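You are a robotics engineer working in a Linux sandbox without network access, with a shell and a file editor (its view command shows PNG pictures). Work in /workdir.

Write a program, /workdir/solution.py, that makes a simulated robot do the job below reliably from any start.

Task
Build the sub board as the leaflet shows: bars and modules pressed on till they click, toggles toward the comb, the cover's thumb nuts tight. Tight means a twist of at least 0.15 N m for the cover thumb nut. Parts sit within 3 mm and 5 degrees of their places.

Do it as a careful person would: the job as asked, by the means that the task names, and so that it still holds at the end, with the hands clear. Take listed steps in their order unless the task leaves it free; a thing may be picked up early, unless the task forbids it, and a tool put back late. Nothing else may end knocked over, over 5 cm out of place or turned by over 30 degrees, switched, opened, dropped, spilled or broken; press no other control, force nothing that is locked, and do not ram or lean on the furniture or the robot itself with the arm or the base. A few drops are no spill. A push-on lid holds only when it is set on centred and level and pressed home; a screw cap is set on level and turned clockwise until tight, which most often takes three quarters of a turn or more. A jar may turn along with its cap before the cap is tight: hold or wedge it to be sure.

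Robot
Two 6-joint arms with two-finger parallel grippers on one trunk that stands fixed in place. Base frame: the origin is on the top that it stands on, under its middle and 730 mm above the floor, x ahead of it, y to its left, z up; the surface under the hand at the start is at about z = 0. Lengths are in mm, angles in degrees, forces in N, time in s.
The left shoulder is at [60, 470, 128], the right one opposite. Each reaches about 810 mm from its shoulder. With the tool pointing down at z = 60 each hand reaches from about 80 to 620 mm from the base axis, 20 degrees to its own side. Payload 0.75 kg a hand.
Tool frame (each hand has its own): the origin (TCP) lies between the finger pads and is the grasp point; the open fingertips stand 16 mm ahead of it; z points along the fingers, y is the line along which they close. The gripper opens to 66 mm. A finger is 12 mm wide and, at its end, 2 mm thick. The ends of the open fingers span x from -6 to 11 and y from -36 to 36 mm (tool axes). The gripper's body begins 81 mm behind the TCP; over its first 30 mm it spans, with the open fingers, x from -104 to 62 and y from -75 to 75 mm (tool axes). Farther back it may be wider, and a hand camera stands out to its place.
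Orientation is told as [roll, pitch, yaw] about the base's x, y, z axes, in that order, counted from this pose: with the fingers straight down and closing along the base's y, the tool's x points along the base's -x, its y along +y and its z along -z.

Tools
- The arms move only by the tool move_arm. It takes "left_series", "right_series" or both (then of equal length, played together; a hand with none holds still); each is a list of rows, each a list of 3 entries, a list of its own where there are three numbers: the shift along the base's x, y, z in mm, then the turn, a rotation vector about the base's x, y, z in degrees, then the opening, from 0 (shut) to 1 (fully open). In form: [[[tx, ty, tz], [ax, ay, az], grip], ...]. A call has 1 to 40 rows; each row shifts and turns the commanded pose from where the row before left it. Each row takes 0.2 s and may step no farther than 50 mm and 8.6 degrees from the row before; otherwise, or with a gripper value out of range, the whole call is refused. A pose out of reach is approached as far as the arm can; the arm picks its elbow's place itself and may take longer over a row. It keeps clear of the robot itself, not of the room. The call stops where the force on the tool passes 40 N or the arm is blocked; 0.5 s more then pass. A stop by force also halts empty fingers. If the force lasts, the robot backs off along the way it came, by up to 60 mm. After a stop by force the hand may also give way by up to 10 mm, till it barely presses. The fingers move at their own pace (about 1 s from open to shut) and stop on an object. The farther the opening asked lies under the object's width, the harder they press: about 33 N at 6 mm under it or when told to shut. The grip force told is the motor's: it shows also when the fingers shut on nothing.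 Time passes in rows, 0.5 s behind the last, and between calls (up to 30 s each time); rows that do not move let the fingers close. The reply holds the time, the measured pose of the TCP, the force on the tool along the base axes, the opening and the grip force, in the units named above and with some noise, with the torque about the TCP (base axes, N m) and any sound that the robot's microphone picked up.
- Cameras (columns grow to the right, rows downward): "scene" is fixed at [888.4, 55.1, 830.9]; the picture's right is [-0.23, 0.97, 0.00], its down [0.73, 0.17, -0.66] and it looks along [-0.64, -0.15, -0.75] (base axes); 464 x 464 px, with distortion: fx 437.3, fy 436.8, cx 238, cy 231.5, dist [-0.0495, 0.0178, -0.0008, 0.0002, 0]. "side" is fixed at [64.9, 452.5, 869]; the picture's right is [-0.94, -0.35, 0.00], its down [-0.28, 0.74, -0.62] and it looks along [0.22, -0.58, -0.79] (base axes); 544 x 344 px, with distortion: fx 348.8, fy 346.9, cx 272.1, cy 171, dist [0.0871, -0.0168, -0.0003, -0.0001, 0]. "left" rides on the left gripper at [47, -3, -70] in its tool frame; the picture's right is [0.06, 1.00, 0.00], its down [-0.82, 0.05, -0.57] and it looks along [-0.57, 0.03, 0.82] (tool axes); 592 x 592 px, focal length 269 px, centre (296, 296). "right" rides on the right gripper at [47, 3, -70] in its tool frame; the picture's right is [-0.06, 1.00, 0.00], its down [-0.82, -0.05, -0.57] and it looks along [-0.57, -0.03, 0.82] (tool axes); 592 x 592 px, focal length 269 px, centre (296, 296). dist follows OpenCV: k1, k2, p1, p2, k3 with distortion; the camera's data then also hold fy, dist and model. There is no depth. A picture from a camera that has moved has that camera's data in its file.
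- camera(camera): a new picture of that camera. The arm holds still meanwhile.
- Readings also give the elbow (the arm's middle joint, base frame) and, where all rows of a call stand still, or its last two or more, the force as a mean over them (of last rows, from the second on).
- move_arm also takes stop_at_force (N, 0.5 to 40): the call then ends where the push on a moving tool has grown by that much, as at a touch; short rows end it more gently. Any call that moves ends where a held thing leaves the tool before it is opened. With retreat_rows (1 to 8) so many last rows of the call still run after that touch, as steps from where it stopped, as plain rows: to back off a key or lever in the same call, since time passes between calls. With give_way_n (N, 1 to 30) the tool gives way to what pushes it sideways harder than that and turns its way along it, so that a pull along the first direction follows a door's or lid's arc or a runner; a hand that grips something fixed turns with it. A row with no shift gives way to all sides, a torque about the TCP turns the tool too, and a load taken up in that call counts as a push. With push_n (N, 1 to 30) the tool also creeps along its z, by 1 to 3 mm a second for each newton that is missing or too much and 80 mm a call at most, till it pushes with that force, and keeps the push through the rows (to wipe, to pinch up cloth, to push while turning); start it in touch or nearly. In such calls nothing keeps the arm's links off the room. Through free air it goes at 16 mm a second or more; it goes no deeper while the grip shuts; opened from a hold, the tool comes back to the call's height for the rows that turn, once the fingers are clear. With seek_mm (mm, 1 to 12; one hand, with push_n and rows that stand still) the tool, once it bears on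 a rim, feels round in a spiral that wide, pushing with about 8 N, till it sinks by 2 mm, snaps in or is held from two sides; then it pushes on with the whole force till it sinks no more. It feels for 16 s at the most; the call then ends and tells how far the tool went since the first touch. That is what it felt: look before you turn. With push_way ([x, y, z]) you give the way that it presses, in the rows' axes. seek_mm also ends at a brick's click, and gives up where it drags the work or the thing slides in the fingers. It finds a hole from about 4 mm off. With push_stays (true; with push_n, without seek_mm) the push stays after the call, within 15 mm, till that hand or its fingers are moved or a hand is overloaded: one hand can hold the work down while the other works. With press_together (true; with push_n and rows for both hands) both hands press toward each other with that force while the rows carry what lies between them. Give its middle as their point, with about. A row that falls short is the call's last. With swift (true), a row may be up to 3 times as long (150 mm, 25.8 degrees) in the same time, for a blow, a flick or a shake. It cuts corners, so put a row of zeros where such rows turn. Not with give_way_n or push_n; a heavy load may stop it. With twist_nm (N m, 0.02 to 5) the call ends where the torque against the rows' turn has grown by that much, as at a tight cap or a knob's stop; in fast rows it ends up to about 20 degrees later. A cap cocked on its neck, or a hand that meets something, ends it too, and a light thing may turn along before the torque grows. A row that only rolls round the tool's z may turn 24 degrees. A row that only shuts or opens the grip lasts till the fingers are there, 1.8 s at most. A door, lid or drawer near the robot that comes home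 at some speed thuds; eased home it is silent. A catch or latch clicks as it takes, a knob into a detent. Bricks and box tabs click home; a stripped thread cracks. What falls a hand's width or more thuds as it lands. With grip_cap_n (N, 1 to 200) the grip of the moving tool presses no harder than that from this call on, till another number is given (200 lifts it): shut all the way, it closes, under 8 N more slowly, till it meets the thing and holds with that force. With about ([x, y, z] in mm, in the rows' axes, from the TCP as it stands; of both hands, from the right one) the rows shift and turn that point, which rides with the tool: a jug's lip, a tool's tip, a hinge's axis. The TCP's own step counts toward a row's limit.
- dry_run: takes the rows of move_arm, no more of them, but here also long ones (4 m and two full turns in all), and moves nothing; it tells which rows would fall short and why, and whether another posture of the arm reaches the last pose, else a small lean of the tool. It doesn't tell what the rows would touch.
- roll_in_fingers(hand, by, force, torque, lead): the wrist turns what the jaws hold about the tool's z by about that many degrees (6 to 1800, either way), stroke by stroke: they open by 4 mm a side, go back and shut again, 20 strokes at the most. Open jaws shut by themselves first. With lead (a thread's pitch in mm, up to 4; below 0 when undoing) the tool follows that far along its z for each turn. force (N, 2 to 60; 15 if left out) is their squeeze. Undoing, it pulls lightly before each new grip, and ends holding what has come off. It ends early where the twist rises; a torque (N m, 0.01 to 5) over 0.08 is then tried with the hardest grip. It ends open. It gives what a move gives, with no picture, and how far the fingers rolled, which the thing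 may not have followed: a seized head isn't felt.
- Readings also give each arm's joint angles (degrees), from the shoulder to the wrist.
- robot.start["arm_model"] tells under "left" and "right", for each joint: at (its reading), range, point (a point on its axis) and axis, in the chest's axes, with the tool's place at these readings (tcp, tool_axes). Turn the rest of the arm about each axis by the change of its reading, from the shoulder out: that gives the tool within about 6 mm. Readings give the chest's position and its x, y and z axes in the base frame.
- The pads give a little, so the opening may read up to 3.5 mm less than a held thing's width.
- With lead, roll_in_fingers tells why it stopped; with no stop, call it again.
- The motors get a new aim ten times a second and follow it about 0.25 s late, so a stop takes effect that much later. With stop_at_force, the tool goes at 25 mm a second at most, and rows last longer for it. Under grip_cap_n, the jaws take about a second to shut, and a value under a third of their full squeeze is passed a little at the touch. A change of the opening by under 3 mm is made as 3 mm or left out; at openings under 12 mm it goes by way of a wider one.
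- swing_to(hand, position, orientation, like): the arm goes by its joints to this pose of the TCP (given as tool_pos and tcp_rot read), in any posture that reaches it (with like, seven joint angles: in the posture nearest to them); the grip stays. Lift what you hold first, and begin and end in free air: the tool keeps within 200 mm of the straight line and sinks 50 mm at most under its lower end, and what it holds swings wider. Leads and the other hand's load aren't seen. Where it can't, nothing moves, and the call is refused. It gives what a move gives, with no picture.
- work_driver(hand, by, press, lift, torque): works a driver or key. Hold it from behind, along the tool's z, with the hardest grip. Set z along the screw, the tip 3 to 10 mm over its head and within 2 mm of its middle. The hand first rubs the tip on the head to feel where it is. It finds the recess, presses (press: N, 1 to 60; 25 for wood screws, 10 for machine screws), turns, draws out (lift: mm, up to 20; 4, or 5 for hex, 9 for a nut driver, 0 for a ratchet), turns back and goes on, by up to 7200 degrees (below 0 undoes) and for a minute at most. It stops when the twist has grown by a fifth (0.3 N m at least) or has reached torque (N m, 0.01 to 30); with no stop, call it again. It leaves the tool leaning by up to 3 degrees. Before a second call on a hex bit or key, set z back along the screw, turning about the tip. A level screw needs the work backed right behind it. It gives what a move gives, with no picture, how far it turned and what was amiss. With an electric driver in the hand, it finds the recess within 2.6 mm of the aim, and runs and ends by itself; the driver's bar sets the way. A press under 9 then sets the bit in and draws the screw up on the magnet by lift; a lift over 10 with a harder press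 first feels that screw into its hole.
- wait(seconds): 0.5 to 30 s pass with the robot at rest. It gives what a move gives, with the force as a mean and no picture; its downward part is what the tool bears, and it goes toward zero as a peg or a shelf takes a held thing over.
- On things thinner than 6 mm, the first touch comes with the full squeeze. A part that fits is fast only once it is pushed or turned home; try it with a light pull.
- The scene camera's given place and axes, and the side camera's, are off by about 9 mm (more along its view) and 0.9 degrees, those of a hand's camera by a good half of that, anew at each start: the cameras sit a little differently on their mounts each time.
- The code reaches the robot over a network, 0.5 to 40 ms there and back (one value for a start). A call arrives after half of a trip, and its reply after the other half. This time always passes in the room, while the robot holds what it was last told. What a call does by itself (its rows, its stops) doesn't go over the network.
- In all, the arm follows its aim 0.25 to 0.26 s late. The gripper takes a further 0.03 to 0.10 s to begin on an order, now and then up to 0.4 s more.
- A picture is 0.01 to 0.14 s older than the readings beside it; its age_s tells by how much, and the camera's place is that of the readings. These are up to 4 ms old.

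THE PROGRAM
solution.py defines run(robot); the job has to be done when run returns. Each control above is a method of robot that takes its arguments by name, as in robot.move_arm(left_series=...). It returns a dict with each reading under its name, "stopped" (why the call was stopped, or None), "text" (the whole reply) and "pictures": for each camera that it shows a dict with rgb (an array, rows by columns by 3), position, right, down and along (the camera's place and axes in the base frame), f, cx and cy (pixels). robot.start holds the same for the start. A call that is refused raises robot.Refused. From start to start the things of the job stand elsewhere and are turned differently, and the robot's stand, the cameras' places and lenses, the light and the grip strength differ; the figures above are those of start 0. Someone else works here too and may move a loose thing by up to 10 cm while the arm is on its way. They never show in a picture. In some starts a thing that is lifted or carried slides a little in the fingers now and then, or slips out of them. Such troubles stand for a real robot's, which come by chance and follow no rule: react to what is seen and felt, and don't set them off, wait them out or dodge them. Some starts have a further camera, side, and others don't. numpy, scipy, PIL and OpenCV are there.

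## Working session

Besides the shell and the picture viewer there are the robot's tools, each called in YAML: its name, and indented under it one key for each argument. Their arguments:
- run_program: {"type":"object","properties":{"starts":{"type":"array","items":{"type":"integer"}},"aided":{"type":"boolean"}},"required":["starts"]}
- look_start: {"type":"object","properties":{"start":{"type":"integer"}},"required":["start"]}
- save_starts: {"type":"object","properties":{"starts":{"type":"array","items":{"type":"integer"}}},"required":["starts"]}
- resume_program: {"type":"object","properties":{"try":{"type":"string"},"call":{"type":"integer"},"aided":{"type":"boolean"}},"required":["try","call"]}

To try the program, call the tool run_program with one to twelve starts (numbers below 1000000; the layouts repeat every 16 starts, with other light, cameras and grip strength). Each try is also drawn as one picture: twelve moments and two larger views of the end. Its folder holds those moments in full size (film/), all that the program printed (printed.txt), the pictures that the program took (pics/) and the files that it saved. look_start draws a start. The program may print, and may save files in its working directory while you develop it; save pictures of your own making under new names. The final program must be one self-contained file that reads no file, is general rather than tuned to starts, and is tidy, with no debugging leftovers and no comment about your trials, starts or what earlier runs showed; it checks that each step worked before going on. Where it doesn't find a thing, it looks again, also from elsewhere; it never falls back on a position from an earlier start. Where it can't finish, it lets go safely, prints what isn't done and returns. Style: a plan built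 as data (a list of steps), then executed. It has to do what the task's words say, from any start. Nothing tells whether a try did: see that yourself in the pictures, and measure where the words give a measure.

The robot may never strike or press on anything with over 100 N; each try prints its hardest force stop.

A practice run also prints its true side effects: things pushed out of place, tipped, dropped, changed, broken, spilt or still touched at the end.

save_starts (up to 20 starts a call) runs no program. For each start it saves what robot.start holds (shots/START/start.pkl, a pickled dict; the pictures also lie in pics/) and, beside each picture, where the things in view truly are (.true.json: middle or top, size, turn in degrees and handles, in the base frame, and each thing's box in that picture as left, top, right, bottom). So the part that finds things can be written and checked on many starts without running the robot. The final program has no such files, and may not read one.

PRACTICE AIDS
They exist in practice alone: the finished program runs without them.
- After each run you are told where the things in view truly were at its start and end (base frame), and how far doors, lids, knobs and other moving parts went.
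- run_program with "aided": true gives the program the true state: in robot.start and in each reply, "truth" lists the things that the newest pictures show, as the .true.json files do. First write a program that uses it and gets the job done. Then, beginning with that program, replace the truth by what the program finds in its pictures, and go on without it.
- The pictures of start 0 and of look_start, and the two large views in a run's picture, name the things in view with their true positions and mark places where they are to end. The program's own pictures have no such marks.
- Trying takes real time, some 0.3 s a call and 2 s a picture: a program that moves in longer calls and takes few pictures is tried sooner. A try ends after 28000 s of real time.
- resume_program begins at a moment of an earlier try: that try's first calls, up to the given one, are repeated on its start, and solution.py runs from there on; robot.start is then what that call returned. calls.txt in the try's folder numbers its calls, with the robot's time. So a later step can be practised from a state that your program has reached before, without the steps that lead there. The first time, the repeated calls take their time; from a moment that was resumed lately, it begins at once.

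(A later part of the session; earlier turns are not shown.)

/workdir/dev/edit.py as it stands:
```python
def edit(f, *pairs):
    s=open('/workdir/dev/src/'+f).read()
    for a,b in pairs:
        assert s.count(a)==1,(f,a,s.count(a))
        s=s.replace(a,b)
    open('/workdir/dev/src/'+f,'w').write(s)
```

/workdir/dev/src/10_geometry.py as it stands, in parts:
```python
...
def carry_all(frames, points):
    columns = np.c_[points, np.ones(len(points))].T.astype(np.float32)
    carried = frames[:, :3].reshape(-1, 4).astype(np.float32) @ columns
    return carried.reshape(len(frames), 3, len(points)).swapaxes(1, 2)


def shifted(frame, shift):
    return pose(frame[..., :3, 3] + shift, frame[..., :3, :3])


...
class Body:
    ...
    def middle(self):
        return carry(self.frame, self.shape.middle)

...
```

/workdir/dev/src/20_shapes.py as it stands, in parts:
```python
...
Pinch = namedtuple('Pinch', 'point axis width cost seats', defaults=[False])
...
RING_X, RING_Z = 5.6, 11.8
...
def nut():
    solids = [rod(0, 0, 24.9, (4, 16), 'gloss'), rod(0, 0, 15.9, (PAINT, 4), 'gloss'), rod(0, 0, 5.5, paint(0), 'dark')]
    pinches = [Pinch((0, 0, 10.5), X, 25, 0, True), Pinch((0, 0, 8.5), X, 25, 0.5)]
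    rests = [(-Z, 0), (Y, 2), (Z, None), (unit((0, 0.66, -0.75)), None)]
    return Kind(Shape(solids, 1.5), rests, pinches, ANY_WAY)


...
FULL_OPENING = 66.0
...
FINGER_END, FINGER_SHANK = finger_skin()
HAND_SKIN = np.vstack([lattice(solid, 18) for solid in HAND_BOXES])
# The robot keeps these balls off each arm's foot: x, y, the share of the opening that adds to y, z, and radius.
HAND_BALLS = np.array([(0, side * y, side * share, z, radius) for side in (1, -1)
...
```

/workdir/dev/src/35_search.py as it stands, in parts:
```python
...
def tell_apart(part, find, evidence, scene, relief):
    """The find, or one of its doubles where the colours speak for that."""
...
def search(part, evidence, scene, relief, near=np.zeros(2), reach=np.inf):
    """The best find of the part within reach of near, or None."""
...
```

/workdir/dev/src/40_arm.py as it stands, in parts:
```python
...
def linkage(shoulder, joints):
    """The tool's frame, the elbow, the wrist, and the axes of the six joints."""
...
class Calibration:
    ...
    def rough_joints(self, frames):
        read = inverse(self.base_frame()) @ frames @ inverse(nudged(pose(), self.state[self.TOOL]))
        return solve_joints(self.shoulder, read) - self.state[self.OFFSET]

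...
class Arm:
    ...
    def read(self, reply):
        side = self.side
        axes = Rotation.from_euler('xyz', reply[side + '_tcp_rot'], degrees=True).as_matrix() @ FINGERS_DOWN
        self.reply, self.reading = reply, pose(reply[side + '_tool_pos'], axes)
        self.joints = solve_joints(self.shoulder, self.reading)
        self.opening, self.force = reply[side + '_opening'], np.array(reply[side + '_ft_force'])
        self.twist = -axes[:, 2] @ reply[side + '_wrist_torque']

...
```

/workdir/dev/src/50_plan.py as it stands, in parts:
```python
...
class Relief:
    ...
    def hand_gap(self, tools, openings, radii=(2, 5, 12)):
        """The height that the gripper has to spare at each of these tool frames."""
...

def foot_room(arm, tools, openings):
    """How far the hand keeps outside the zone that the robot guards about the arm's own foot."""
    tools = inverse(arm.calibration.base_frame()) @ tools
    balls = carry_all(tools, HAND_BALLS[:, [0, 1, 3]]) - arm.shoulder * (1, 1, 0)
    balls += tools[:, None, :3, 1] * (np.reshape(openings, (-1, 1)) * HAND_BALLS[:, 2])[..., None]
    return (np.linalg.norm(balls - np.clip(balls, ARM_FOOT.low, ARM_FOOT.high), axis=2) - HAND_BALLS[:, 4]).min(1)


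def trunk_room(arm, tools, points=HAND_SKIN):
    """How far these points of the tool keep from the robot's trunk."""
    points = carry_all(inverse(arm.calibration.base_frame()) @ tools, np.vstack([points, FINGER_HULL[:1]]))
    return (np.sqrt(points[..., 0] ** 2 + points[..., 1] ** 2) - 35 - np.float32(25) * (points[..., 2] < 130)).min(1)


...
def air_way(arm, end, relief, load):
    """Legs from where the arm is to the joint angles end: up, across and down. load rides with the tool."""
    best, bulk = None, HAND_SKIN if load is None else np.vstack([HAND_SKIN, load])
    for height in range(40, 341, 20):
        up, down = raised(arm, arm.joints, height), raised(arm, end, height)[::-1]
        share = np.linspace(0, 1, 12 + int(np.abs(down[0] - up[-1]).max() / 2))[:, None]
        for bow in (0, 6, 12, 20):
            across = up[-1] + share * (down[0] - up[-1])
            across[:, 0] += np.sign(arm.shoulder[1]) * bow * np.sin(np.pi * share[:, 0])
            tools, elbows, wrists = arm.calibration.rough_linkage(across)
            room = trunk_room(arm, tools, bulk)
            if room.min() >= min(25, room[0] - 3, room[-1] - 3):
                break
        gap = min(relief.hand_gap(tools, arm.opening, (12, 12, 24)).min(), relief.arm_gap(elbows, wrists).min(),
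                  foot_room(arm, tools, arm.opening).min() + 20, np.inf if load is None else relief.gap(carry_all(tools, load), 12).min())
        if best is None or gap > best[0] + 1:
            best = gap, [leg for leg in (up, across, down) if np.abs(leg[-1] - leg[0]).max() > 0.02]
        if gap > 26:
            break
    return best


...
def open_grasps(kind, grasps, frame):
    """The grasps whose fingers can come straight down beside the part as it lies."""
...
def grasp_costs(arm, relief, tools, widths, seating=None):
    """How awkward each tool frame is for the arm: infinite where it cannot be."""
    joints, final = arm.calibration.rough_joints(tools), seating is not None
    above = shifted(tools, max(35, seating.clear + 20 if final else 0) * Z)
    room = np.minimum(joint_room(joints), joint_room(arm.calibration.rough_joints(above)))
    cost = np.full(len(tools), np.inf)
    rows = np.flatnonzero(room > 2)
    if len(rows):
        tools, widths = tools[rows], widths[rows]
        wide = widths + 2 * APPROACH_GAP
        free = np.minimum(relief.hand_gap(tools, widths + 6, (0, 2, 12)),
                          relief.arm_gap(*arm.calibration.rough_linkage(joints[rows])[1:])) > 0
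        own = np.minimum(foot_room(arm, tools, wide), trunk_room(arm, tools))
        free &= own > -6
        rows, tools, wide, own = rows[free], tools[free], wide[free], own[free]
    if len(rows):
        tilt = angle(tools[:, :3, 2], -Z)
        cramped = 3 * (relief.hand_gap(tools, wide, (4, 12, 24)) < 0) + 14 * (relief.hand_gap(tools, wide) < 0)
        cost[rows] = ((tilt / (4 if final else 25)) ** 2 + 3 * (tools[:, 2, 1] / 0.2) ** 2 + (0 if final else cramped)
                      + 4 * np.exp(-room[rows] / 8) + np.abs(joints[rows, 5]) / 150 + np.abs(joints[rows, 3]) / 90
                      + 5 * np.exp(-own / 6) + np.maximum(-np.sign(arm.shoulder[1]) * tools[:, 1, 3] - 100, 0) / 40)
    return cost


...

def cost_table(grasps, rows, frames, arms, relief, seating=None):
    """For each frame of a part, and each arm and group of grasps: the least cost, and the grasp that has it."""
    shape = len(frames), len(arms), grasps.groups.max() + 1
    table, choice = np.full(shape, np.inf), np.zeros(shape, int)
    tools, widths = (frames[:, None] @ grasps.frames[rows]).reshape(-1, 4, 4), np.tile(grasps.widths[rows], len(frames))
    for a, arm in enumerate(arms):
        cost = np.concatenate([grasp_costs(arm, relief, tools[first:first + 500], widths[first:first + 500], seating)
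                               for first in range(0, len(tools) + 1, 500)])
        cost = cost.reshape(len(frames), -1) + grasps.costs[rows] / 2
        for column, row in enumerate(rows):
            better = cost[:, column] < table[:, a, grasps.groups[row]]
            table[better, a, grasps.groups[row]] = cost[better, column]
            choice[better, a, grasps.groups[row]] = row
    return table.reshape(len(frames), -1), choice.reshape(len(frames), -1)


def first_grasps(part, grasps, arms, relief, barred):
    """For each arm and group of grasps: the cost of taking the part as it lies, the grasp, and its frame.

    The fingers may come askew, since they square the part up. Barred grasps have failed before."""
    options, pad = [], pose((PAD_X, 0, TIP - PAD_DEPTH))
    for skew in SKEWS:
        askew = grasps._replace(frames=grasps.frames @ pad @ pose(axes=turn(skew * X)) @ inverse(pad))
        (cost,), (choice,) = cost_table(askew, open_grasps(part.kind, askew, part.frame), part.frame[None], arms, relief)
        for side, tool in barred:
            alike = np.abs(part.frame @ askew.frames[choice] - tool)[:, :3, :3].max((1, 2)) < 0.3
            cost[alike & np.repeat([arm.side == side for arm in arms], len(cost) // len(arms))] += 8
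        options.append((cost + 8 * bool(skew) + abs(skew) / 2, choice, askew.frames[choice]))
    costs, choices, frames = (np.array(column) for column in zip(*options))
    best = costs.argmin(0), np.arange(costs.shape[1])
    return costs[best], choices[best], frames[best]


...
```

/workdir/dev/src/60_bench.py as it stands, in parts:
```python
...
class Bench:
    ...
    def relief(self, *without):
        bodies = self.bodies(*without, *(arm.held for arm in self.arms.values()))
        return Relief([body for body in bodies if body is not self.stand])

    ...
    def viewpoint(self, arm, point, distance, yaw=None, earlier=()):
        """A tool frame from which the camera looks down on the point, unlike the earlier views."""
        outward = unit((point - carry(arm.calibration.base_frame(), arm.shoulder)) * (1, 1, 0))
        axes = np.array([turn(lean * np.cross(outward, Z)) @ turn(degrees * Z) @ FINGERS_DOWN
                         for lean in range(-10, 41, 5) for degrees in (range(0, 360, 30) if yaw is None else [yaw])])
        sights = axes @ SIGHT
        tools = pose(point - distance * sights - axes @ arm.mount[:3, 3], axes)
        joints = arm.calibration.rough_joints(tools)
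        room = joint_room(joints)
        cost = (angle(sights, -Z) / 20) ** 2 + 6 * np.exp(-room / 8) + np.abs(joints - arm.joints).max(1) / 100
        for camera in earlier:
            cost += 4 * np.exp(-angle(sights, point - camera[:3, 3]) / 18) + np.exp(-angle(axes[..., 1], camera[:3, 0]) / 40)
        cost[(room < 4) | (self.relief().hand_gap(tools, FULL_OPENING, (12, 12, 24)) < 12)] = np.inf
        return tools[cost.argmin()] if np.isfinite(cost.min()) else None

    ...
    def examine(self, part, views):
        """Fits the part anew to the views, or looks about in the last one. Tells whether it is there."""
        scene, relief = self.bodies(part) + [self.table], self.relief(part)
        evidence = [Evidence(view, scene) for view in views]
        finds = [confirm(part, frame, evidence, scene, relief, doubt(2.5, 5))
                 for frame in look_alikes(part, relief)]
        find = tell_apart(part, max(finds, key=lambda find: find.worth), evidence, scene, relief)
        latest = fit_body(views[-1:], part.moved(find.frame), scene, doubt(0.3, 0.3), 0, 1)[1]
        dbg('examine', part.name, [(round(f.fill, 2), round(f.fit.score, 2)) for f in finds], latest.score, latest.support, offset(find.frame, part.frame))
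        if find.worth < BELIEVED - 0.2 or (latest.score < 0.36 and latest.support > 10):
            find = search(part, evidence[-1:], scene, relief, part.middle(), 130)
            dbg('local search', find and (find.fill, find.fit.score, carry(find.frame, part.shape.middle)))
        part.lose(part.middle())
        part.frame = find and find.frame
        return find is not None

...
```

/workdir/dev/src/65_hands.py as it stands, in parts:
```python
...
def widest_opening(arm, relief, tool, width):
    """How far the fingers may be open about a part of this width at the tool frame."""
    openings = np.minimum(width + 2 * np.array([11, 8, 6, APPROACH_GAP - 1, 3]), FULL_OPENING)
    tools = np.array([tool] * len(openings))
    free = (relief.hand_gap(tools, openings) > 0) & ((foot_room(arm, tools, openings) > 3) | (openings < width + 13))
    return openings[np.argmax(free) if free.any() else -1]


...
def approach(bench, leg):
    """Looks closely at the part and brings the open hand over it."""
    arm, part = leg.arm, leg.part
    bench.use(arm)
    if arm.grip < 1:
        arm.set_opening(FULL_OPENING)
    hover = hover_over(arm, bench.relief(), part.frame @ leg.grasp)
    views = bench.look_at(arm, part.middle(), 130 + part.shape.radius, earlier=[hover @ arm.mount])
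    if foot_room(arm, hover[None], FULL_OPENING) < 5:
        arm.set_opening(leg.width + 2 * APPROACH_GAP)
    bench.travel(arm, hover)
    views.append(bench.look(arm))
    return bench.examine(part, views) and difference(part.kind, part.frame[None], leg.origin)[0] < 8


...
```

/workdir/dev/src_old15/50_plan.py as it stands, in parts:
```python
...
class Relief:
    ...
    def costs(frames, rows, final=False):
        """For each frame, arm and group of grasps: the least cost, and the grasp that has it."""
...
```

```bash
cd /workdir/dev; cp -r src src_old22; cat src/35_search.py
```

```text
# ----------------------------------------------------------------------------------------------
# Searching pictures for a part: by its colours first, then by its edges
# ----------------------------------------------------------------------------------------------
WORK_AREA = np.array([(30, -640, -5), (640, 400, 130)])
CELL = 2
Skin = namedtuple('Skin', 'points normals material area')
Find = namedtuple('Find', 'frame fit fill worth')
NEUTRAL = [MATERIALS.index(name) for name in ('white', 'case', 'grey', 'steel', 'black', 'gloss', 'dark')]
BELIEVED = 0.72


def tint(rgb):
    """Two measures of hue and one of brightness."""
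    red, green, blue = np.moveaxis(np.log(np.asarray(rgb, np.float32) + 12), -1, 0)
    return np.stack([red - blue, green - (red + blue) / 2, (red + green + blue) / 3], axis=-1)


def tint_density(tints, usual, glossy):
    """How likely each tint is for a material whose usual tint is given."""
    hue = np.hypot(*usual[:2])
    way = usual[:2] / max(hue, 1e-6)
    widths = np.array([0.06 + 0.12 * hue, 0.02 + 0.05 * hue, 0.6 if glossy else 0.38], np.float32)
    away = tints - usual.astype(np.float32)
    if hue > 0.15:
        away = away @ np.array([[way[0], -way[1], 0], [way[1], way[0], 0], [0, 0, 1]], np.float32)
    return (1 + ((away / widths) ** 2).sum(-1) / 6) ** -4.5 / widths.prod()


@functools.cache
def skin_of(shape):
    """Sample points of a shape's outside, but for its screws, each with the area that it stands for."""
    pitch, rows = shape.radius / 45, []
    for axis, side in itertools.product(range(3), (1, -1)):
        ticks = [np.arange(low + pitch / 2, high, pitch) for low, high in shape.bounds.T]
        ticks[axis] = [shape.middle[axis]]
        eye = shape.middle + 2000 * side * np.eye(3)[axis]
        rays = (np.array(list(itertools.product(*ticks))) - eye) / 2000
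        depth, solid, normal = shape.cast(eye, rays)
        met = np.isfinite(depth)
        rows.append(np.c_[eye + rays[met] * depth[met, None], normal[met], shape.material[solid[met]],
                          pitch ** 2 * np.abs(normal[met, axis])])
    rows, kept = np.vstack(rows), []
    for material in np.unique(rows[:, 6]):
        own = np.random.default_rng(0).permutation(rows[rows[:, 6] == material])
        share = len(own) / len(rows)
        if share > 0.1 or MATERIALS[int(material)] not in ('steel', 'grey'):
            kept.append(own[:int(220 * share) + 14])
            kept[-1][:, 7] *= len(own) / len(kept[-1]) * (2.5 if share < 0.1 else 1)
    kept = np.vstack(kept).astype(np.float32)
    return Skin(kept[:, :3], kept[:, 3:6], kept[:, 6].astype(int), kept[:, 7])


class Evidence:
    """For each spot of a view: how much more it looks like each material than like the known scene."""

    def __init__(self, view, scene):
        self.view = view
        self.size = view.size // CELL
        columns, rows = np.meshgrid(*(np.arange(n) for n in self.size))
        pixels = CELL * np.c_[columns.ravel(), rows.ravel()] + (CELL - 1) / 2
        self.rays = view.rays(pixels)
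        hits = cast(scene, view.eye, self.rays)
        blind = cv2.erode(view.blind_depth(pixels).reshape(rows.shape), np.ones((3, 3), np.uint8)).ravel()
        self.depth = np.minimum(hits.depth, blind)
        self.material = np.where(blind < hits.depth, MATERIALS.index('black'), hits.material)
        self.open = (blind > hits.depth) & np.isfinite(hits.depth)
        tints = tint(cv2.resize(view.rgb, tuple(self.size), interpolation=cv2.INTER_AREA)).reshape(-1, 3)
        usual = tint(PALETTE)
        some = np.flatnonzero(self.open & (self.depth < 2 * view.eye[2]) & (hits.normal[:, 2] > 0.7))[::7]
        for _ in range(5 if len(some) else 0):
            away = tints[some] - usual[self.material[some]]
            agree = np.exp(-0.5 * ((away / (0.1, 0.05, 0.4)) ** 2).sum(1))
            usual += agree @ away / (agree.sum() + 5)
        self.density = np.array([tint_density(tints, colour - 0.15 * Z, name == 'gloss')
                                 for name, colour in zip(MATERIALS, usual)])
        self.weigh()
        self.drop_large(False)

    def weigh(self):
        expected = np.zeros(len(self.depth), np.float32)
        for material in np.unique(self.material[self.material >= 0]):
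            near = cv2.dilate((self.material == material).astype(np.uint8).reshape(self.size[::-1]), None)
            expected = np.maximum(expected, self.density[material] * near.ravel())
        anything = expected + 0.1 * self.density.max(0) + 0.1
        self.odds = np.maximum(np.log(self.density / anything + 1e-6), -2.3) / 2.3 * self.open

    def drop_large(self, everywhere):
        """Leaves out unexplained patches that are too wide for a small part, or only those of the floor."""
        strange = (self.odds[NEUTRAL].max(0) > 0.2) | (self.material == MATERIALS.index('dark'))
        width = int(48 * self.view.focal / max(self.view.eye[2], 60) / CELL)
        patches = cv2.medianBlur(strange.astype(np.uint8).reshape(self.size[::-1]), 5)
        patches = cv2.morphologyEx(patches, cv2.MORPH_OPEN, cv2.getStructuringElement(cv2.MORPH_ELLIPSE, (width, width)))
        aside = self.view.eye[1] + self.rays[:, 1] * np.minimum(self.depth, 1e4) < BOARD_Y[0] - 30
        self.open &= (cv2.dilate(patches, None, iterations=2).ravel() == 0) | ~(everywhere | aside)
        self.odds *= self.open

    def add(self, body):
        hits = cast([body], self.view.eye, self.rays)
        first = hits.depth < self.depth
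        self.depth[first], self.material[first] = hits.depth[first], hits.material[first]
        self.weigh()

    def likeness(self, skin, frames):
        """For each frame: the area of the skin that looks right less what looks wrong, and all that shows."""
        seen = (inverse(self.view.frame) @ frames).astype(np.float32)
        local = carry_all(seen, skin.points)
        depth = np.maximum(local[..., 2], 1)
        facing = -np.einsum('fnk,fnk->fn', skin.normals @ np.swapaxes(seen[:, :3, :3], 1, 2), local)
        column, row = (((self.view.centre[k] + 0.5 + self.view.focal * local[..., k] / depth) / CELL).astype(int)
                       for k in (0, 1))
        inside = (column > 0) & (column < self.size[0]) & (row > 0) & (row < self.size[1])
        index = np.where(inside, row * self.size[0] + column, 0)
        shows = inside & (depth < self.depth[index] + 4) & self.open[index]
        area = np.maximum(facing, 0) / np.linalg.norm(local, axis=2) * skin.area * shows
        lit = 0.35 + 0.65 * np.maximum(frames[:, 2, :3].astype(np.float32) @ skin.normals.T, 0)
        return (area * lit * np.maximum(self.odds[skin.material, index], -lit)).sum(1), (area * lit).sum(1)

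    def contrast(self, first, second):
        """For each spot where two bodies would look different: how much more it looks like the first."""
        hits = [cast([body], self.view.eye, self.rays) for body in (first, second)]
        materials = np.array([np.where(hit.depth < self.depth, hit.material, self.material) for hit in hits])
        rows = np.flatnonzero((materials[0] != materials[1]) & self.open)
        density = self.density[materials[:, rows], rows] + 0.03 * self.density[:, rows].max(0) + 0.03
        return np.tanh(np.log(density[0] / density[1]) / 2)

    def spots(self, skin, near, reach):
        """Points of the known scene that seem hidden by the skin's materials, their rays, and how surely."""
        odds = self.odds[np.unique(skin.material)].max(0).astype(np.float32).reshape(self.size[::-1])
        odds = cv2.blur(odds, (3, 3)).ravel()
        rows = np.flatnonzero((odds > 0.3) & self.open)
        points = self.view.eye + self.rays[rows] * self.depth[rows, None]
        wanted = (np.all((points > WORK_AREA[0]) & (points < WORK_AREA[1]), axis=1)
                  & (np.linalg.norm(points[:, :2] - near[:2], axis=1) < reach))
        return np.c_[points, self.rays[rows], odds[rows] ** 2 * self.depth[rows] ** 2][wanted]


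def laid_down(shape, relief, places, axes):
    """Frames of a shape with these axes and its middle over these places, lowered till it touches."""
    frames = pose(places - axes @ shape.middle, axes)
    points = carry_all(frames, shape.points[::len(shape.points) // 200 + 1])
    frames[:, 2, 3] -= (points[..., 2] - relief.under(points, -2)).min(1)
    return frames


def difference(kind, frames, frame):
    """How far the part's corners move at most between each of the frames and frame, twins counted alike."""
    corners = np.array(list(itertools.product(*kind.shape.bounds.T)))
    there = carry_all(frame @ np.array(kind.twins), corners)
    return np.linalg.norm(carry_all(frames, corners)[:, None] - there, axis=3).max(2).min(1)


def leaders(kind, frames, worth, among, count):
    """The best frames that are unlike each other and not all at one spot."""
    order, best = np.flatnonzero(among)[np.argsort(-worth[among])[:600]], []
    places = carry_all(frames, kind.shape.middle[None])[:, 0, :2]
    while len(order) and len(best) < count:
        best.append(order[0])
        order = order[difference(kind, frames[order], frames[best[-1]]) > 0.4 * kind.shape.radius]
        same_spot = np.linalg.norm(places - places[best[-1]], axis=1) < kind.shape.radius
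        if same_spot[best].sum() >= 0.6 * count:
            order = order[~same_spot[order]]
    return best


def guesses(kind, evidence, relief, near, reach, spurned):
    """The likeliest frames of a part by its colours, level ones and leaning ones."""
    rng, shape, skin = np.random.default_rng(2), kind.shape, skin_of(kind.shape)
    spots = [e.spots(skin, near, reach) for e in evidence]
    evidence = [e for e, found in zip(evidence, spots) if len(found) > 3]
    if not evidence:
        return []

    def chance(places):
        """Less for places off the board's end, and near those that have been looked into."""
        odds = np.exp(np.minimum(places[:, 1] - BOARD_Y[0] + 50, 0) / 35)
        for place in spurned:
            odds[np.linalg.norm(places[:, :2] - place[:2], axis=1) < 1.3 * shape.radius] *= 0.02
        return odds

    total, spots = 2500, np.vstack(spots)
    weights = spots[:, 6] * chance(spots)
    spots = spots[rng.choice(len(spots), total, p=weights / weights.sum())]
    rests = np.array([swing(down, -Z) for down, _ in kind.rests])
    axes = turn(rng.uniform(0, 360, (total, 1)) * Z) @ rests[rng.integers(len(rests), size=total)]
    height = np.abs(axes[:, 2]) @ (shape.bounds[1] - shape.bounds[0]) * rng.uniform(0.3, 1, total)
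    places = spots[:, :3] + spots[:, 3:6] * (height / np.minimum(spots[:, 5], -0.3))[:, None]
    for scale, count in ((1, 40), (0.6, 26), (0.35, 16), (0.2, 12), (0.1, 8), (0, 6)):
        frames = laid_down(shape, relief, places, axes)
        worth = sum(e.likeness(skin, frames)[0] for e in evidence)
        worth = np.where(frames[:, 2, 3] < 110, np.minimum(worth, worth * chance(places)), -np.inf)
        rest = np.array([angle(axes @ down, -Z) < 1 for down, _ in kind.rests])
        level = rest.any(0)
        best = leaders(kind, frames, worth, level, count) + leaders(kind, frames, worth, ~level, count // 2)
        best = list(dict.fromkeys(best + [i for own in rest for i in leaders(kind, frames, worth, own, count // 6)]))
        if scale:
            parents = np.repeat(best, 30)
            jitter = rng.normal(size=(len(parents), 6)) * scale * np.r_[[0.3 * shape.radius] * 3, 25, 25, 25]
            jitter[:, 3:5] *= rng.random((len(parents), 1)) < np.where(level[parents, None], 0.25, 1)
            jitter[::30] = 0
            places, axes = places[parents] + jitter[:, :3], turn(jitter[:, 3:]) @ axes[parents]
    return [frames[i] for i in best if worth[i] > 0.3 * worth.max() > 0]


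def confirm(part, frame, evidence, scene, relief, spread):
    """Fits the part's edges near frame, lying level if it will, and weighs the result."""
    shape, skin = part.shape, skin_of(part.shape)
    views = [e.view for e in evidence if e.likeness(skin, frame[None])[1][0] > 0.1 * shape.radius ** 2]

    def weighed(frame, fit):
        right, area = np.sum([e.likeness(skin, frame[None]) for e in evidence], axis=0)[:, 0]
        fill = right / max(area, 0.35 * shape.radius ** 2)
        hover = frame[2, 3] - laid_down(shape, relief, carry(frame, shape.middle), frame[None, :3, :3])[0, 2, 3]
        return Find(frame, fit, fill, fit.score * min(1, fit.support / 12) + fill / 2 - max(abs(hover) - 2, 0) / 30)

    free = weighed(*fit_body(views, part.moved(frame), scene, spread, 600))
    axes = free.frame[:3, :3]
    down = min((axes @ down for down, _ in part.kind.rests), key=lambda down: down[2])
    if angle(down, -Z) > 16 or free.worth < BELIEVED - 0.25:
        return free
    frame = laid_down(shape, relief, carry(free.frame, shape.middle), (swing(down, -Z) @ axes)[None])[0]
    level = weighed(*fit_body(views, part.moved(frame), scene, doubt((2, 2, 0.6), (0.4, 0.4, 3)), 200, 2))
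    return level if level.worth > free.worth - 0.04 else free._replace(worth=free.worth - 0.04)


def tell_apart(part, find, evidence, scene, relief):
    """The find, or one of its doubles where the colours speak for that."""
    for _ in range(2):
        frames = [find.frame @ double for double in part.kind.doubles]
        votes = [np.concatenate([e.contrast(part.moved(frame), part.moved(find.frame)) for e in evidence])
                 for frame in frames]
        votes = [vote.sum() / (len(vote) + 20) for vote in votes]
        dbg('doubles', votes) if max(votes, default=-1) > -0.3 else None
        if max(votes, default=0) <= 0:
            break
        find = confirm(part, frames[np.argmax(votes)], evidence, scene, relief, doubt(1, 2))
    return find


def look_alikes(part, relief):
    """The part's frame, and for a small part also its frame upside down."""
    frames = [part.frame]
    if part.shape.radius < 25:
        axes = part.frame[:3, :3] @ turn(180 * Y)
        frames.append(laid_down(part.shape, relief, part.middle(), axes[None])[0])
    return frames


def search(part, evidence, scene, relief, near=np.zeros(2), reach=np.inf):
    """The best find of the part within reach of near, or None."""
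    spurned = []
    for _ in range(3):
        frames = guesses(part.kind, evidence, relief, near, reach, spurned)
        finds = [confirm(part, frame, evidence, scene, relief, doubt(2 + part.shape.radius / 30, 5)) for frame in frames]
        best = max(finds, key=lambda find: find.worth, default=None)
        if best is None or best.worth > BELIEVED:
            return best and tell_apart(part, best, evidence, scene, relief)
        spurned += [carry(frame, part.shape.middle) for frame in frames[:2]]
    return None


def search_all(parts, views, scene):
    """Gives frames to those of the parts that the views show: the large ones first, the surest first."""
    scene, evidence = list(scene), [Evidence(view, scene) for view in views]

    def accept(part, find):
        part.frame = find.frame
        scene.append(part)
        for e in evidence:
            e.add(part)

    relief = Relief(scene)
    for part in parts:
        if part.nest is not None and part.last_seen is None:
            find = confirm(part, part.nest, evidence, scene, relief, doubt(1.5, 1))
            if find.worth > BELIEVED + 0.05:
                accept(part, tell_apart(part, find, evidence, scene, relief))
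    for least in (1e6, 8e4, 2e4, 0):
        wanted = [part for part in parts if part.frame is None and np.ptp(part.shape.bounds, axis=0).prod() > least]
        if least == 2e4:
            for e in evidence:
                e.drop_large(True)
        while wanted:
            relief = Relief(scene)
            finds = [(search(part, evidence, scene, relief), part) for part in {p.shape: p for p in wanted}.values()]
            finds = sorted((pair for pair in finds if pair[0]), key=lambda pair: -pair[0].worth)
            taken = []
            for find, part in finds:
                if all(np.linalg.norm(carry(find.frame, part.shape.middle) - other.middle()) > other.shape.radius
                       for other in taken):
                    accept(part, find)
                    taken.append(part)
            wanted = [part for part in wanted if part.frame is None and any(part.shape is p.shape for _, p in finds)]
```

```bash
cd /workdir/dev; cat z3.py; cat edit.py; grep "examine\|LEG" ../runs/022_start1017/log.txt | sed 's/  */ /g; s/np.float64//g' | cut -c1-190 | sed -n '1,30p'
```

```text
# flip test of entries on recorded examine views
from lib import *
import lib
def cases(d):
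    V,R=snaps(d)
    for l in open(f'/workdir/runs/{d}/log.txt'):
        m=re.match(r'\[(\d+)\] examine (cable entry \d)',l)
        if m: yield int(m[1]),m[2],[V[k] for k in sorted(k for k in V if k<=int(m[1]))[-2:]]
for d in sys.argv[1:]:
    for i,name,views in cases(d):
        bs=bodies_of(views[-1]); p=[b for b in bs if b.name==name][0]; tilt=angle(p.frame[:3,2],Z)
        if (tilt<20)!=bool(os.environ.get('UP')) or (d.endswith('1017') and i>175): continue
        scene=[b for b in bs if b is not p]+[CASE,BOARD,Body('table',TABLE,pose())]; relief=Relief(scene[:-1])
        ev=[Evidence(v,scene) for v in views]
        fs=[confirm(p,f,ev,scene,relief,doubt(2.5,5)) for f in look_alikes(p,relief)]
        print(d[4:],i,'tilt %3.0f'%tilt,' '.join('%.2f/%.2f/%.2f'%(f.fill,f.fit.score,f.worth) for f in fs),'diff %+.2f'%(fs[0].worth-fs[1].worth),fs[0].frame[:3,2])
def edit(f, *pairs):
    s=open('/workdir/dev/src/'+f).read()
    for a,b in pairs:
        assert s.count(a)==1,(f,a,s.count(a))
        s=s.replace(a,b)
    open('/workdir/dev/src/'+f,'w').write(s)
[21] LEG cable entry 1 right [ 0. 0. 15.] True [ 157.89 -271.69 0.08] [376.6 -38. 23.6] 0.24
[25] examine cable entry 1 [(np.float32(0.75), (0.57)), (np.float32(0.76), (0.55))] 0.56 65.73 [ 0.36 -0.06 -0.52 0.08 0.09 -0.01]
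[47] LEG cable entry 0 right [ 0. 0. 15.] True [ 262.3 -448.01 15.06] [376.6 -93. 26.4] 0.02
[51] examine cable entry 0 [(np.float32(0.92), (0.54)), (np.float32(0.87), (0.55))] 0.58 51.57 [ 1.29 -1.33 3.41 -4.11 -5.24 3.31]
[73] LEG cable entry 2 right [-2.8 0. 11.5] False [ 175.48 -356.24 5.26] [ 311.25 -280. 20.35] 0.01
[77] examine cable entry 2 [(np.float32(0.94), (0.57)), (np.float32(0.96), (0.52))] 0.68 73.95 [-0.19 -0.34 -0.27 -0.11 0.05 -0.09]
[90] LEG cable entry 2 right [-2.8 0. 11.5] False [ 311.96 -279.94 20.35] [ 120. -160. -0.1] 45.00
[95] examine cable entry 2 [(np.float32(0.97), (0.78)), (np.float32(0.94), (0.79))] 0.76 52.74 [-22.14 -0.11 0.15 0.66 176.62 1.15]
[95] LEG cable entry 2 right [ 2.8 -0. 11.5] False [ 289.82 -280.05 20.5 ] [ 311.25 -280. 20.35] 3.46
[99] examine cable entry 2 [(np.float32(0.97), (0.72)), (np.float32(0.98), (0.64))] 0.65 74.66 [ 0.27 -0.06 -0.54 0.47 -5.91 -0.19]
[112] LEG cable entry 2 right [ 2.8 -0. 11.5] False [ 311.96 -279.64 20.35] [ 120. -160. -0.1] 45.00
[117] examine cable entry 2 [(np.float32(0.94), (0.71)), (np.float32(0.98), (0.75))] 0.71 51.78 [ -21.67 0.14 0.51 -0.89 -179.98 -0.05]
[117] LEG cable entry 2 right [-2.8 0. 11.5] False [ 290.29 -279.5 20.86] [ 311.25 -280. 20.35] 0.03
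[121] examine cable entry 2 [(np.float32(0.97), (0.71)), (np.float32(0.97), (0.7))] 0.71 75.03 [ 0.08 -0.03 -0.3 0.1 0.05 -0.09]
[134] LEG cable entry 2 right [-2.8 0. 11.5] False [ 311.79 -280.13 20.35] [ 120. -160. -0.1] 45.00
[139] examine cable entry 2 [(np.float32(0.98), (0.76)), (np.float32(0.95), (0.77))] 0.75 53.24 [-21.85 0.13 0.16 -0.25 176.98 2.33]
[139] LEG cable entry 2 right [ 2.8 -0. 11.5] False [ 289.94 -280. 20.51] [ 311.25 -280. 20.35] 3.36
[143] examine cable entry 2 [(np.float32(0.96), (0.73)), (np.float32(0.97), (0.64))] 0.66 75.27 [ 0.11 -0.11 -0.47 -0.84 -4.1 -0.15]
[156] LEG cable entry 2 right [ 2.8 -0. 11.5] False [ 311.46 -280.47 20.35] [ 120. -160. -0.1] 45.00
[161] examine cable entry 2 [(np.float32(0.96), (0.72)), (np.float32(0.96), (0.81))] 0.71 52.03 [ -22.28 0.41 1.04 0.57 -178.17 -0.8 ]
[161] LEG cable entry 2 right [-2.8 0. 11.5] False [ 289.18 -280.06 21.39] [ 311.25 -280. 20.35] 1.90
[165] examine cable entry 2 [(np.float32(0.98), (0.63)), (np.float32(0.97), (0.67))] 0.64 74.64 [ 22.54 0.12 -0.08 -1.39 176.69 2.04]
[165] LEG cable entry 2 right [ 2.8 -0. 11.5] False [ 311.71 -279.94 21.31] [ 120. -160. -0.1] 46.47
[169] examine cable entry 2 [(np.float32(0.95), (0.7)), (np.float32(0.95), (0.73))] 0.68 51.98 [ -22.41 -0.23 -0.52 1.35 -178.54 -1.29]
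[169] LEG cable entry 2 right [-2.8 0. 11.5] False [ 289.3 -280.16 20.79] [ 311.25 -280. 20.35] 0.03
[173] examine cable entry 2 [(np.float32(0.97), (0.63)), (np.float32(0.98), (0.67))] 0.64 75.51 [ 22.5 0.18 0.74 -0.65 178.05 1.08]
[173] LEG cable entry 2 right [ 2.8 -0. 11.5] False [ 311.8 -279.98 21.53] [ 120. -160. -0.1] 46.96
[177] examine cable entry 2 [(np.float32(0.95), (0.71)), (np.float32(0.94), (0.75))] 0.70 51.26 [ -22.49 -0.12 -0.74 0.69 -178.06 -1.11]
[177] LEG cable entry 2 right [-2.8 0. 11.5] False [ 289.31 -280.1 20.79] [ 311.25 -280. 20.35] 0.05
[181] examine cable entry 2 [(np.float32(0.98), (0.62)), (np.float32(0.96), (0.67))] 0.62 75.58 [ 22.47 0.12 0.83 -1.08 177.67 0.92]
```

```bash
cd /workdir/dev; sed -n '/^class Part/,/^$/p;/^class Part/,+26p' src/20_shapes.py | head -40; grep -n "RING_" src/*.py; grep -n "def carry_all" -A6 src/10_geometry.py; grep -n "def shifted" -A6 src/10_geometry.py; cat t12.py | cut -c1-220
```

```text
class Part(Body):
class Part(Body):
    """A part of the job. frame is None while its place is unknown; seat is the leg that has put it in."""
    """A part of the job. frame is None while its place is unknown; seat is the leg that has put it in."""


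    def __init__(self, name, kind, nest=None):
        super().__init__(name, kind.shape)
        self.kind, self.seat, self.last_seen = kind, None, None
        self.nest = None if nest is None else pose(nest)

    def lose(self, near):
        self.frame, self.last_seen = None, near


# ----------------------------------------------------------------------------------------------
# The gripper, in its tool frame. A finger's y counts from its inner face.
# ----------------------------------------------------------------------------------------------
FULL_OPENING = 66.0
TIP, PAD_X, PAD_DEPTH = 16.0, 2.5, 5.0
FINGER_CORNERS = np.array([(-1.58, -0.16, 15.36), (8.19, 0.29, 16.64), (-26.99, 6.97, -53.9), (16.41, 20.33, -25.94),
                           (1.46, 2.0, -2.68), (-17.8, 7.39, -55.95), (18.53, 6.26, -39.66)])
FINGER_LINES = [(0, 2, 0.03, 0.95, 24, 1.0), (0, 1, 0.2, 0.8, 4, 1.0), (1, 3, 0.04, 0.85, 20, 1.0),
                (4, 5, 0.05, 0.9, 12, 0.4), (1, 6, 0.1, 0.9, 8, 0.15)]
FINGER_HULL = np.vstack([FINGER_CORNERS[:4], FINGER_CORNERS[:2] + 2.5 * Y,
                         [(19, 28, -41), (-29, 8, -62), (-22, 12, -75), (-22, 30, -75), (-7, 32, -60),
                          (27, 6, -58), (23, 32, -60)]])
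HAND_BOXES = [box(48, 150, (-105, -78), 'black'), box((-104, -30), 50, (-135, -81), 'black'),
              box((24, 62), 36, (-100, -66), 'black'), box(60, 76, (-190, -105), 'black')]

src/20_shapes.py:103:RING_X, RING_Z = 5.6, 11.8
src/20_shapes.py:111:    rings = [[(x, radius * np.cos(a), RING_Z + radius * np.sin(a)) for a in np.linspace(0, 2 * np.pi, count)]
src/20_shapes.py:112:             for x in (-RING_X, RING_X) for radius, count in ((8.65, 37), (4.7, 21))]
45:def carry_all(frames, points):
46-    columns = np.c_[points, np.ones(len(points))].T.astype(np.float32)
47-    carried = frames[:, :3].reshape(-1, 4).astype(np.float32) @ columns
48-    return carried.reshape(len(frames), 3, len(points)).swapaxes(1, 2)
49-
50-
51-def shifted(frame, shift):
51:def shifted(frame, shift):
52-    return pose(frame[..., :3, 3] + shift, frame[..., :3, :3])
53-
54-
55-def nudged(frame, step):
56-    """The frame shifted by step[:3] and turned about its own origin by step[3:]."""
57-    return pose(frame[:3, 3] + step[:3], turn(step[3:]) @ frame[:3, :3])
exec(open('lib.py').read())
class Fake: pass
for n in map(int,sys.argv[1:]):
    vs,bases,R=survey(n); F=pickle.load(open(f'found{n}.pkl','rb')); parts=make_parts()
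    rb=Fake(); rb.start=R[0][2]; b=Bench.__new__(Bench); b.arms={s:Arm(rb,s,bases[s]) for s in ('left','right')}; b.parts=parts; b.leaflet=LEAFLET; b.stand=Body('stand',STAND,bases['right'])
    for p in parts: p.frame=F[p.name]
    print('layout',n)
    for st in make_plan():
        if os.environ.get("ONLY","") not in st.name: continue
        if all(p.frame is None for p in parts if st.name in p.name and not p.seat): continue
        out=[]; t=time.time()
        for _ in range(7):
            try: leg=choose(b,st,[]); p=leg.part
            except Mishap: p=[p for p in parts if p.last_seen is not None][0]; out.append('NO ROUTE at %s'%p.last_seen.round()); p.last_seen=None; break
            tg=leg.target; a=p.frame@leg.grasp; c=tg@leg.grasp
            out.append('%s%s p%d %d>%d %s'%('' if st.name in p.name else 'MOVE '+p.name+' ',leg.arm.side[0],leg.row,angle(a[:3,2],-Z),angle(c[:3,2],-Z),'G' if leg.final else carry(tg,p.shape.middle).round().astype(int)[:
            p.frame=tg
            if leg.final: break
        p.frame=st.goal; p.seat=True
        if len(out)>2 or os.environ.get("ALL") or 'NO' in out[0]: print('  %-12s'%(p.name[:12]),' | '.join(out))
```

```bash
cd /workdir/dev; python3 - <<'E'
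from edit import edit
edit('20_shapes.py',
('''RING_X, RING_Z = 5.6, 11.8
''',''),
('''RING_Z + radius''','''11.8 + radius'''),
('''(-RING_X, RING_X)''','''(-5.6, 5.6)'''),
('''    pinches = [Pinch((0, 0, 10.5), X, 25, 0, True), Pinch((0, 0, 8.5), X, 25, 0.5)]
''','''    pinches = [Pinch((0, 0, 10.5), X, 25, 0, True), Pinch((0, 0, 8.5), X, 25, 0.5), Pinch((0, 3.5, 10.5), X, 25, 5)]
'''),
('''    """A part of the job. frame is None while its place is unknown; seat is the leg that has put it in."""
''','''    """A part of the job. frame is None while its place is unknown; seat is the leg that has put it in.

    certainty is how much the looks so far speak against its lying the other way up."""
'''),
('''        self.kind, self.seat, self.last_seen = kind, None, None
''','''        self.kind, self.seat, self.last_seen, self.certainty = kind, None, None, 0.0
'''),
('''        self.frame, self.last_seen = None, near
''','''        self.frame, self.last_seen, self.certainty = None, near, 0.0
'''))
s=open('src/20_shapes.py').read(); i=s.index('# The robot keeps these balls')
s=s[:i]+'''FINGER_SKIN = np.vstack([FINGER_END[::3], FINGER_SHANK])
'''
open('src/20_shapes.py','w').write(s)
s=open('src/50_plan.py').read(); i=s.index('def foot_room'); j=s.index('def trunk_room')
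s=s[:i]+'''def foot_room(arm, tools, openings):
    """How far the hand keeps outside the rounded block that the robot guards about the arm's own foot."""
    reads = shifted(linkage(arm.shoulder, arm.calibration.rough_joints(tools))[0], -arm.shoulder * (1, 1, 0))
    halves = reads[:, :3, 1] * np.reshape(openings, (-1, 1)) / 2
    fingers = [carry_all(shifted(reads, side * halves), FINGER_SKIN * (1, side, 1)) for side in (1, -1)]
    points = np.concatenate(fingers + [carry_all(reads, HAND_SKIN)], axis=1)
    x, y = np.maximum(np.abs(points[..., 0]) - 35, 0), np.maximum(np.abs(points[..., 1]) - 23, 0)
    return np.maximum(np.sqrt(x ** 2 + y ** 2) - 73.6, points[..., 2] - 84).min(1)


'''+s[j:]
open('src/50_plan.py','w').write(s)
edit('50_plan.py',
('foot_room(arm, tools, arm.opening).min() + 20','foot_room(arm, tools, arm.opening).min() + 12'),
('+ 5 * np.exp(-own / 6) +','+ 10 * np.exp(-own / 5) +'),
('''def cost_table(grasps, rows, frames, arms, relief, seating=None):
    """For each frame of a part, and each arm and group of grasps: the least cost, and the grasp that has it."""
''','''def cost_table(grasps, rows, frames, arms, relief, seating=None, barred=()):
    """For each frame of a part, and each arm and group of grasps: the least cost, and the grasp that has it.

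    barred holds the side and the tool frame of each grasp that has failed before."""
'''),
('''        cost = cost.reshape(len(frames), -1) + grasps.costs[rows] / 2
''','''        for side, tool in barred:
            cost += 8 * (side == arm.side) * (np.abs(tools - tool)[:, :3, :3].max((1, 2)) < 0.3)
        cost = cost.reshape(len(frames), -1) + grasps.costs[rows] / 2
'''),
('''    The fingers may come askew, since they square the part up. Barred grasps have failed before."""''','''    The fingers may come askew, since they square the part up."""'''),
('''        (cost,), (choice,) = cost_table(askew, open_grasps(part.kind, askew, part.frame), part.frame[None], arms, relief)
        for side, tool in barred:
            alike = np.abs(part.frame @ askew.frames[choice] - tool)[:, :3, :3].max((1, 2)) < 0.3
            cost[alike & np.repeat([arm.side == side for arm in arms], len(cost) // len(arms))] += 8
''','''        rows = open_grasps(part.kind, askew, part.frame)
        (cost,), (choice,) = cost_table(askew, rows, part.frame[None], arms, relief, barred=barred)
'''))
edit('60_bench.py',
('''        cost[(room < 4) | (self.relief().hand_gap(tools, FULL_OPENING, (12, 12, 24)) < 12)] = np.inf
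''','''        gap = np.minimum(self.relief().hand_gap(tools, FULL_OPENING, (12, 12, 24)), foot_room(arm, tools, FULL_OPENING))
        cost[(room < 4) | (gap < 12)] = np.inf
'''),
('''        find = tell_apart(part, max(finds, key=lambda find: find.worth), evidence, scene, relief)
''','''        certainty = part.certainty + finds[0].worth - finds[-1].worth
        find = tell_apart(part, finds[0 if certainty >= 0 else -1], evidence, scene, relief)
'''),
('''            find = search(part, evidence[-1:], scene, relief, part.middle(), 130)
''','''            find, certainty = search(part, evidence[-1:], scene, relief, part.middle(), 130), 0
'''),
('''        part.frame = find and find.frame
''','''        part.frame, part.certainty = find and find.frame, min(abs(certainty), 0.2)
'''))
edit('65_hands.py',
('(foot_room(arm, tools, openings) > 3)','(foot_room(arm, tools, openings) > 9)'),
('if foot_room(arm, hover[None], FULL_OPENING) < 5:','if foot_room(arm, hover[None], FULL_OPENING) < 10:'))
E
tail -8 src/20_shapes.py; sed -n '100,106p' src/20_shapes.py; python3 z4.py $(ls ../runs | grep '^02[012]_') 2>&1 | sed 's/ q \[[^]]*\]//; s/trunk.*//' | cut -c1-120
```

```text
    points = np.vstack([np.linspace(corners[a], corners[b], int(np.linalg.norm(corners[a] - corners[b]) / 2.5) + 1)
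                        for a, b in pairs])
    return points[points[:, 2] > -8], points[points[:, 2] <= -8][::3]


FINGER_END, FINGER_SHANK = finger_skin()
HAND_SKIN = np.vstack([lattice(solid, 18) for solid in HAND_BOXES])
FINGER_SKIN = np.vstack([FINGER_END[::3], FINGER_SHANK])
    return Kind(Shape(solids, 2), [(-Z, 0), (X, 0), (Y, 3), (Z, None)], pinches, TWO_WAYS, [pose(9 * Y), pose(-9 * Y)])




def entry():
    solids = [box(outward(0, side, 2.2, 3.15), 35.3, (0.1, 22.4), 'grey') for side in (1, -1)]
start3 60 row 16/19 at [ 202. -474.  104.] op 66 foot here 4 row 3 end -9 
start3 61 row 10/11 at [ 200. -472.  106.] op 66 foot here 4 row -5 end -9 
start11 205 row 3/5 at [ 231. -490.   38.] op 33 foot here 5 row 5 end 3 
start11 216 row 2/5 at [ 232. -486.   42.] op 17 foot here 5 row 3 end -1 
start12 803 row 14/14 at [ 131. -372.  100.] op 66 foot here 2 row -10 end -10 
start15 934 row 24/25 at [ 188. -536.   70.] op 35 foot here 6 row 9 end 9 
start15 939 row 3/5 at [ 191. -539.   31.] op 47 foot here 5 row 3 end 3 
start15 942 row 7/13 at [ 190. -536.   97.] op 66 foot here 1 row 2 end 18 
start15 950 row 2/5 at [ 194. -545.   37.] op 38 foot here 3 row -0 end -3 
start15 961 row 2/4 at [ 189. -541.   32.] op 47 foot here -0 row -2 end -1 
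start7 119 row 2/5 at [ 179. -408.   52.] op 24 foot here -0 row -1 end -3 
start7 142 row 6/13 at [ 208. -480.   81.] op 66 foot here 3 row 1 end 15 
start1011 85 row 2/3 at [ 201. -474.   70.] op 24 foot here 2 row -0 end -2 
start1014 91 row 3/4 at [ 200. -411.   51.] op 21 foot here 3 row -1 end -1 
start1016 92 row 18/19 at [ 194. -499.  100.] op 46 foot here 4 row -1 end -4 
start1016 108 row 16/17 at [ 182. -499.   98.] op 46 foot here 4 row -8 end -16 
start1016 115 row 29/30 at [ 187. -505.   97.] op 46 foot here 6 row -10 end -11 
start1016 126 row 4/8 at [ 209. -507.   90.] op 65 foot here 2 row 1 end 7 
start1020 724 row 2/15 at [ 141. -342.   84.] op 66 foot here 1 row 2 end 13 
start1020 924 row 20/20 at [ 176. -396.   95.] op 66 foot here 2 row -8 end -8 
start1020 929 row 27/28 at [ 178. -414.   99.] op 35 foot here 2 row -3 end -3 
start1020 933 row 23/23 at [ 188. -392.   96.] op 66 foot here 2 row -4 end -4 
start1020 936 row 12/16 at [ 179. -412.   84.] op 35 foot here 3 row -0 end -3 
start1020 940 row 10/14 at [ 185. -403.   91.] op 66 foot here 3 row 0 end -4 
start1020 952 row 29/31 at [ 172. -413.   98.] op 35 foot here 3 row -1 end -2 
start1020 956 row 9/9 at [ 163. -411.  100.] op 66 foot here 1 row -9 end -9 
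start1022 948 row 15/16 at [ 142. -347.   97.] op 66 foot here 2 row -0 end -4 
```

```bash
cd /workdir/dev; sed -i "s/for st in make_plan():/for st in make_plan()[:-2]:/" t12.py; python3 - <<'E'
s=open('/workdir/dev/t12.py').read()
s=s.replace("out.append('%s%s p%d %d>%d %s'%(","fr=foot_room(leg.arm,a[None],leg.width+10)[0]; out.append(('ROOM %d '%fr if fr<12 else '')+'%s%s p%d %d>%d %s'%(").replace("or 'NO' in out[0]","or 'NO' in out[0] or 'ROOM' in ' '.join(out)")
open('/workdir/dev/t12.py','w').write(s)
s=open('/workdir/dev/src/20_shapes.py').read().replace('\n\n\n\n\n','\n\n\n'); open('/workdir/dev/src/20_shapes.py','w').write(s)
E
(time python3 t12.py 0 1 2 3 4 5 6 7 > o1.txt 2>&1) 2>&1 | grep real & python3 t12.py 8 9 10 11 12 13 14 15 > o2.txt 2>&1; wait; cat o1.txt o2.txt | grep -v "bar  \|bar \(r\|l\)" | cut -c1-190
```

```text
Still running in the background as job /tmp/bash_jobs.1000/63aeb74ead67 (pid 11576).
```

```bash
cat /tmp/bash_jobs.1000/63aeb74ead67/stdout /tmp/bash_jobs.1000/63aeb74ead67/stderr | cut -c1-190
```

```text
real	11m56.057s
layout 0
  main switch  l p159 14>15 [120 220] | l p7 44>45 [120  60] | r p0 0>0 G
  cover thumb  r p833 30>60 [ 430 -480] | r p77 44>45 [ 350 -480] | r p7 0>0 G
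layout 1
layout 2
  main switch  l p447 15>14 [120 220] | l p7 44>45 [120 -40] | r p0 0>0 G
layout 3
  cover thumb  ROOM 3 r p14 0>0 G
layout 4
  cable entry  ROOM 11 r p1 0>0 G
  cable entry  ROOM 10 r p287 14>14 [ 120 -160] | r p0 0>0 G
  main switch  l p346 22>16 [ 120 -150] | r p8 29>59 [ 120 -230] | r p1 0>0 G
layout 5
  cable entry  ROOM 6 r p286 15>14 [ 120 -160] | r p1 0>0 G
  main switch  l p13 0>0 [120 220] | l p7 44>45 [120  60] | r p0 0>0 G
layout 6
  cable entry  ROOM 5 r p1 0>0 G
  main switch  l p13 0>0 [120 220] | l p7 44>45 [120  60] | r p0 0>0 G
layout 7
  cover thumb  r p807 45>45 [ 430 -350] | r p75 44>45 [ 350 -480] | r p23 0>0 G
layout 8
  cable entry  ROOM 9 r p0 0>0 G
  cover thumb  r p939 44>45 [ 430 -350] | r p519 44>45 [ 350 -480] | r p11 0>0 G
layout 9
  cable entry  ROOM 2 r p266 0>0 [ 300 -280] | r p276 44>45 [ 120 -160] | r p1 0>0 G
  main switch  l p447 15>14 [ 120 -160] | r p7 44>45 [ 450 -260] | r p1 0>0 G
layout 10
  cable entry  ROOM 8 r p0 0>0 G
  cover thumb  ROOM 0 r p7 5>0 G
layout 11
  cable entry  NO ROUTE at [ 162. -345.    2.]
  main switch  l p13 0>0 [120 160] | l p6 44>45 [120 240] | l p0 0>0 G
layout 12
  cover thumb  ROOM 3 r p19 0>0 G
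  cover thumb  ROOM 1 r p35 15>14 [ 430 -480] | r p11 0>0 G
layout 13
  cable entry  r p254 44>45 [ 250 -330] | r p264 0>0 [ 120 -240] | r p278 44>45 [ 220 -480] | r p0 0>0 G
  cover thumb  ROOM 10 r p28 14>14 [ 350 -340] | r p4 0>0 G
layout 14
  cable entry  ROOM 3 r p287 15>14 [ 330 -270] | r p1 0>0 G
  cover thumb  ROOM 6 r p30 14>14 [ 430 -480] | r p6 0>0 G
layout 15
  cable entry  ROOM 3 r p0 0>0 G
  main switch  l p10 15>14 [120 220] | l p7 44>45 [120  60] | r p0 0>0 G
```

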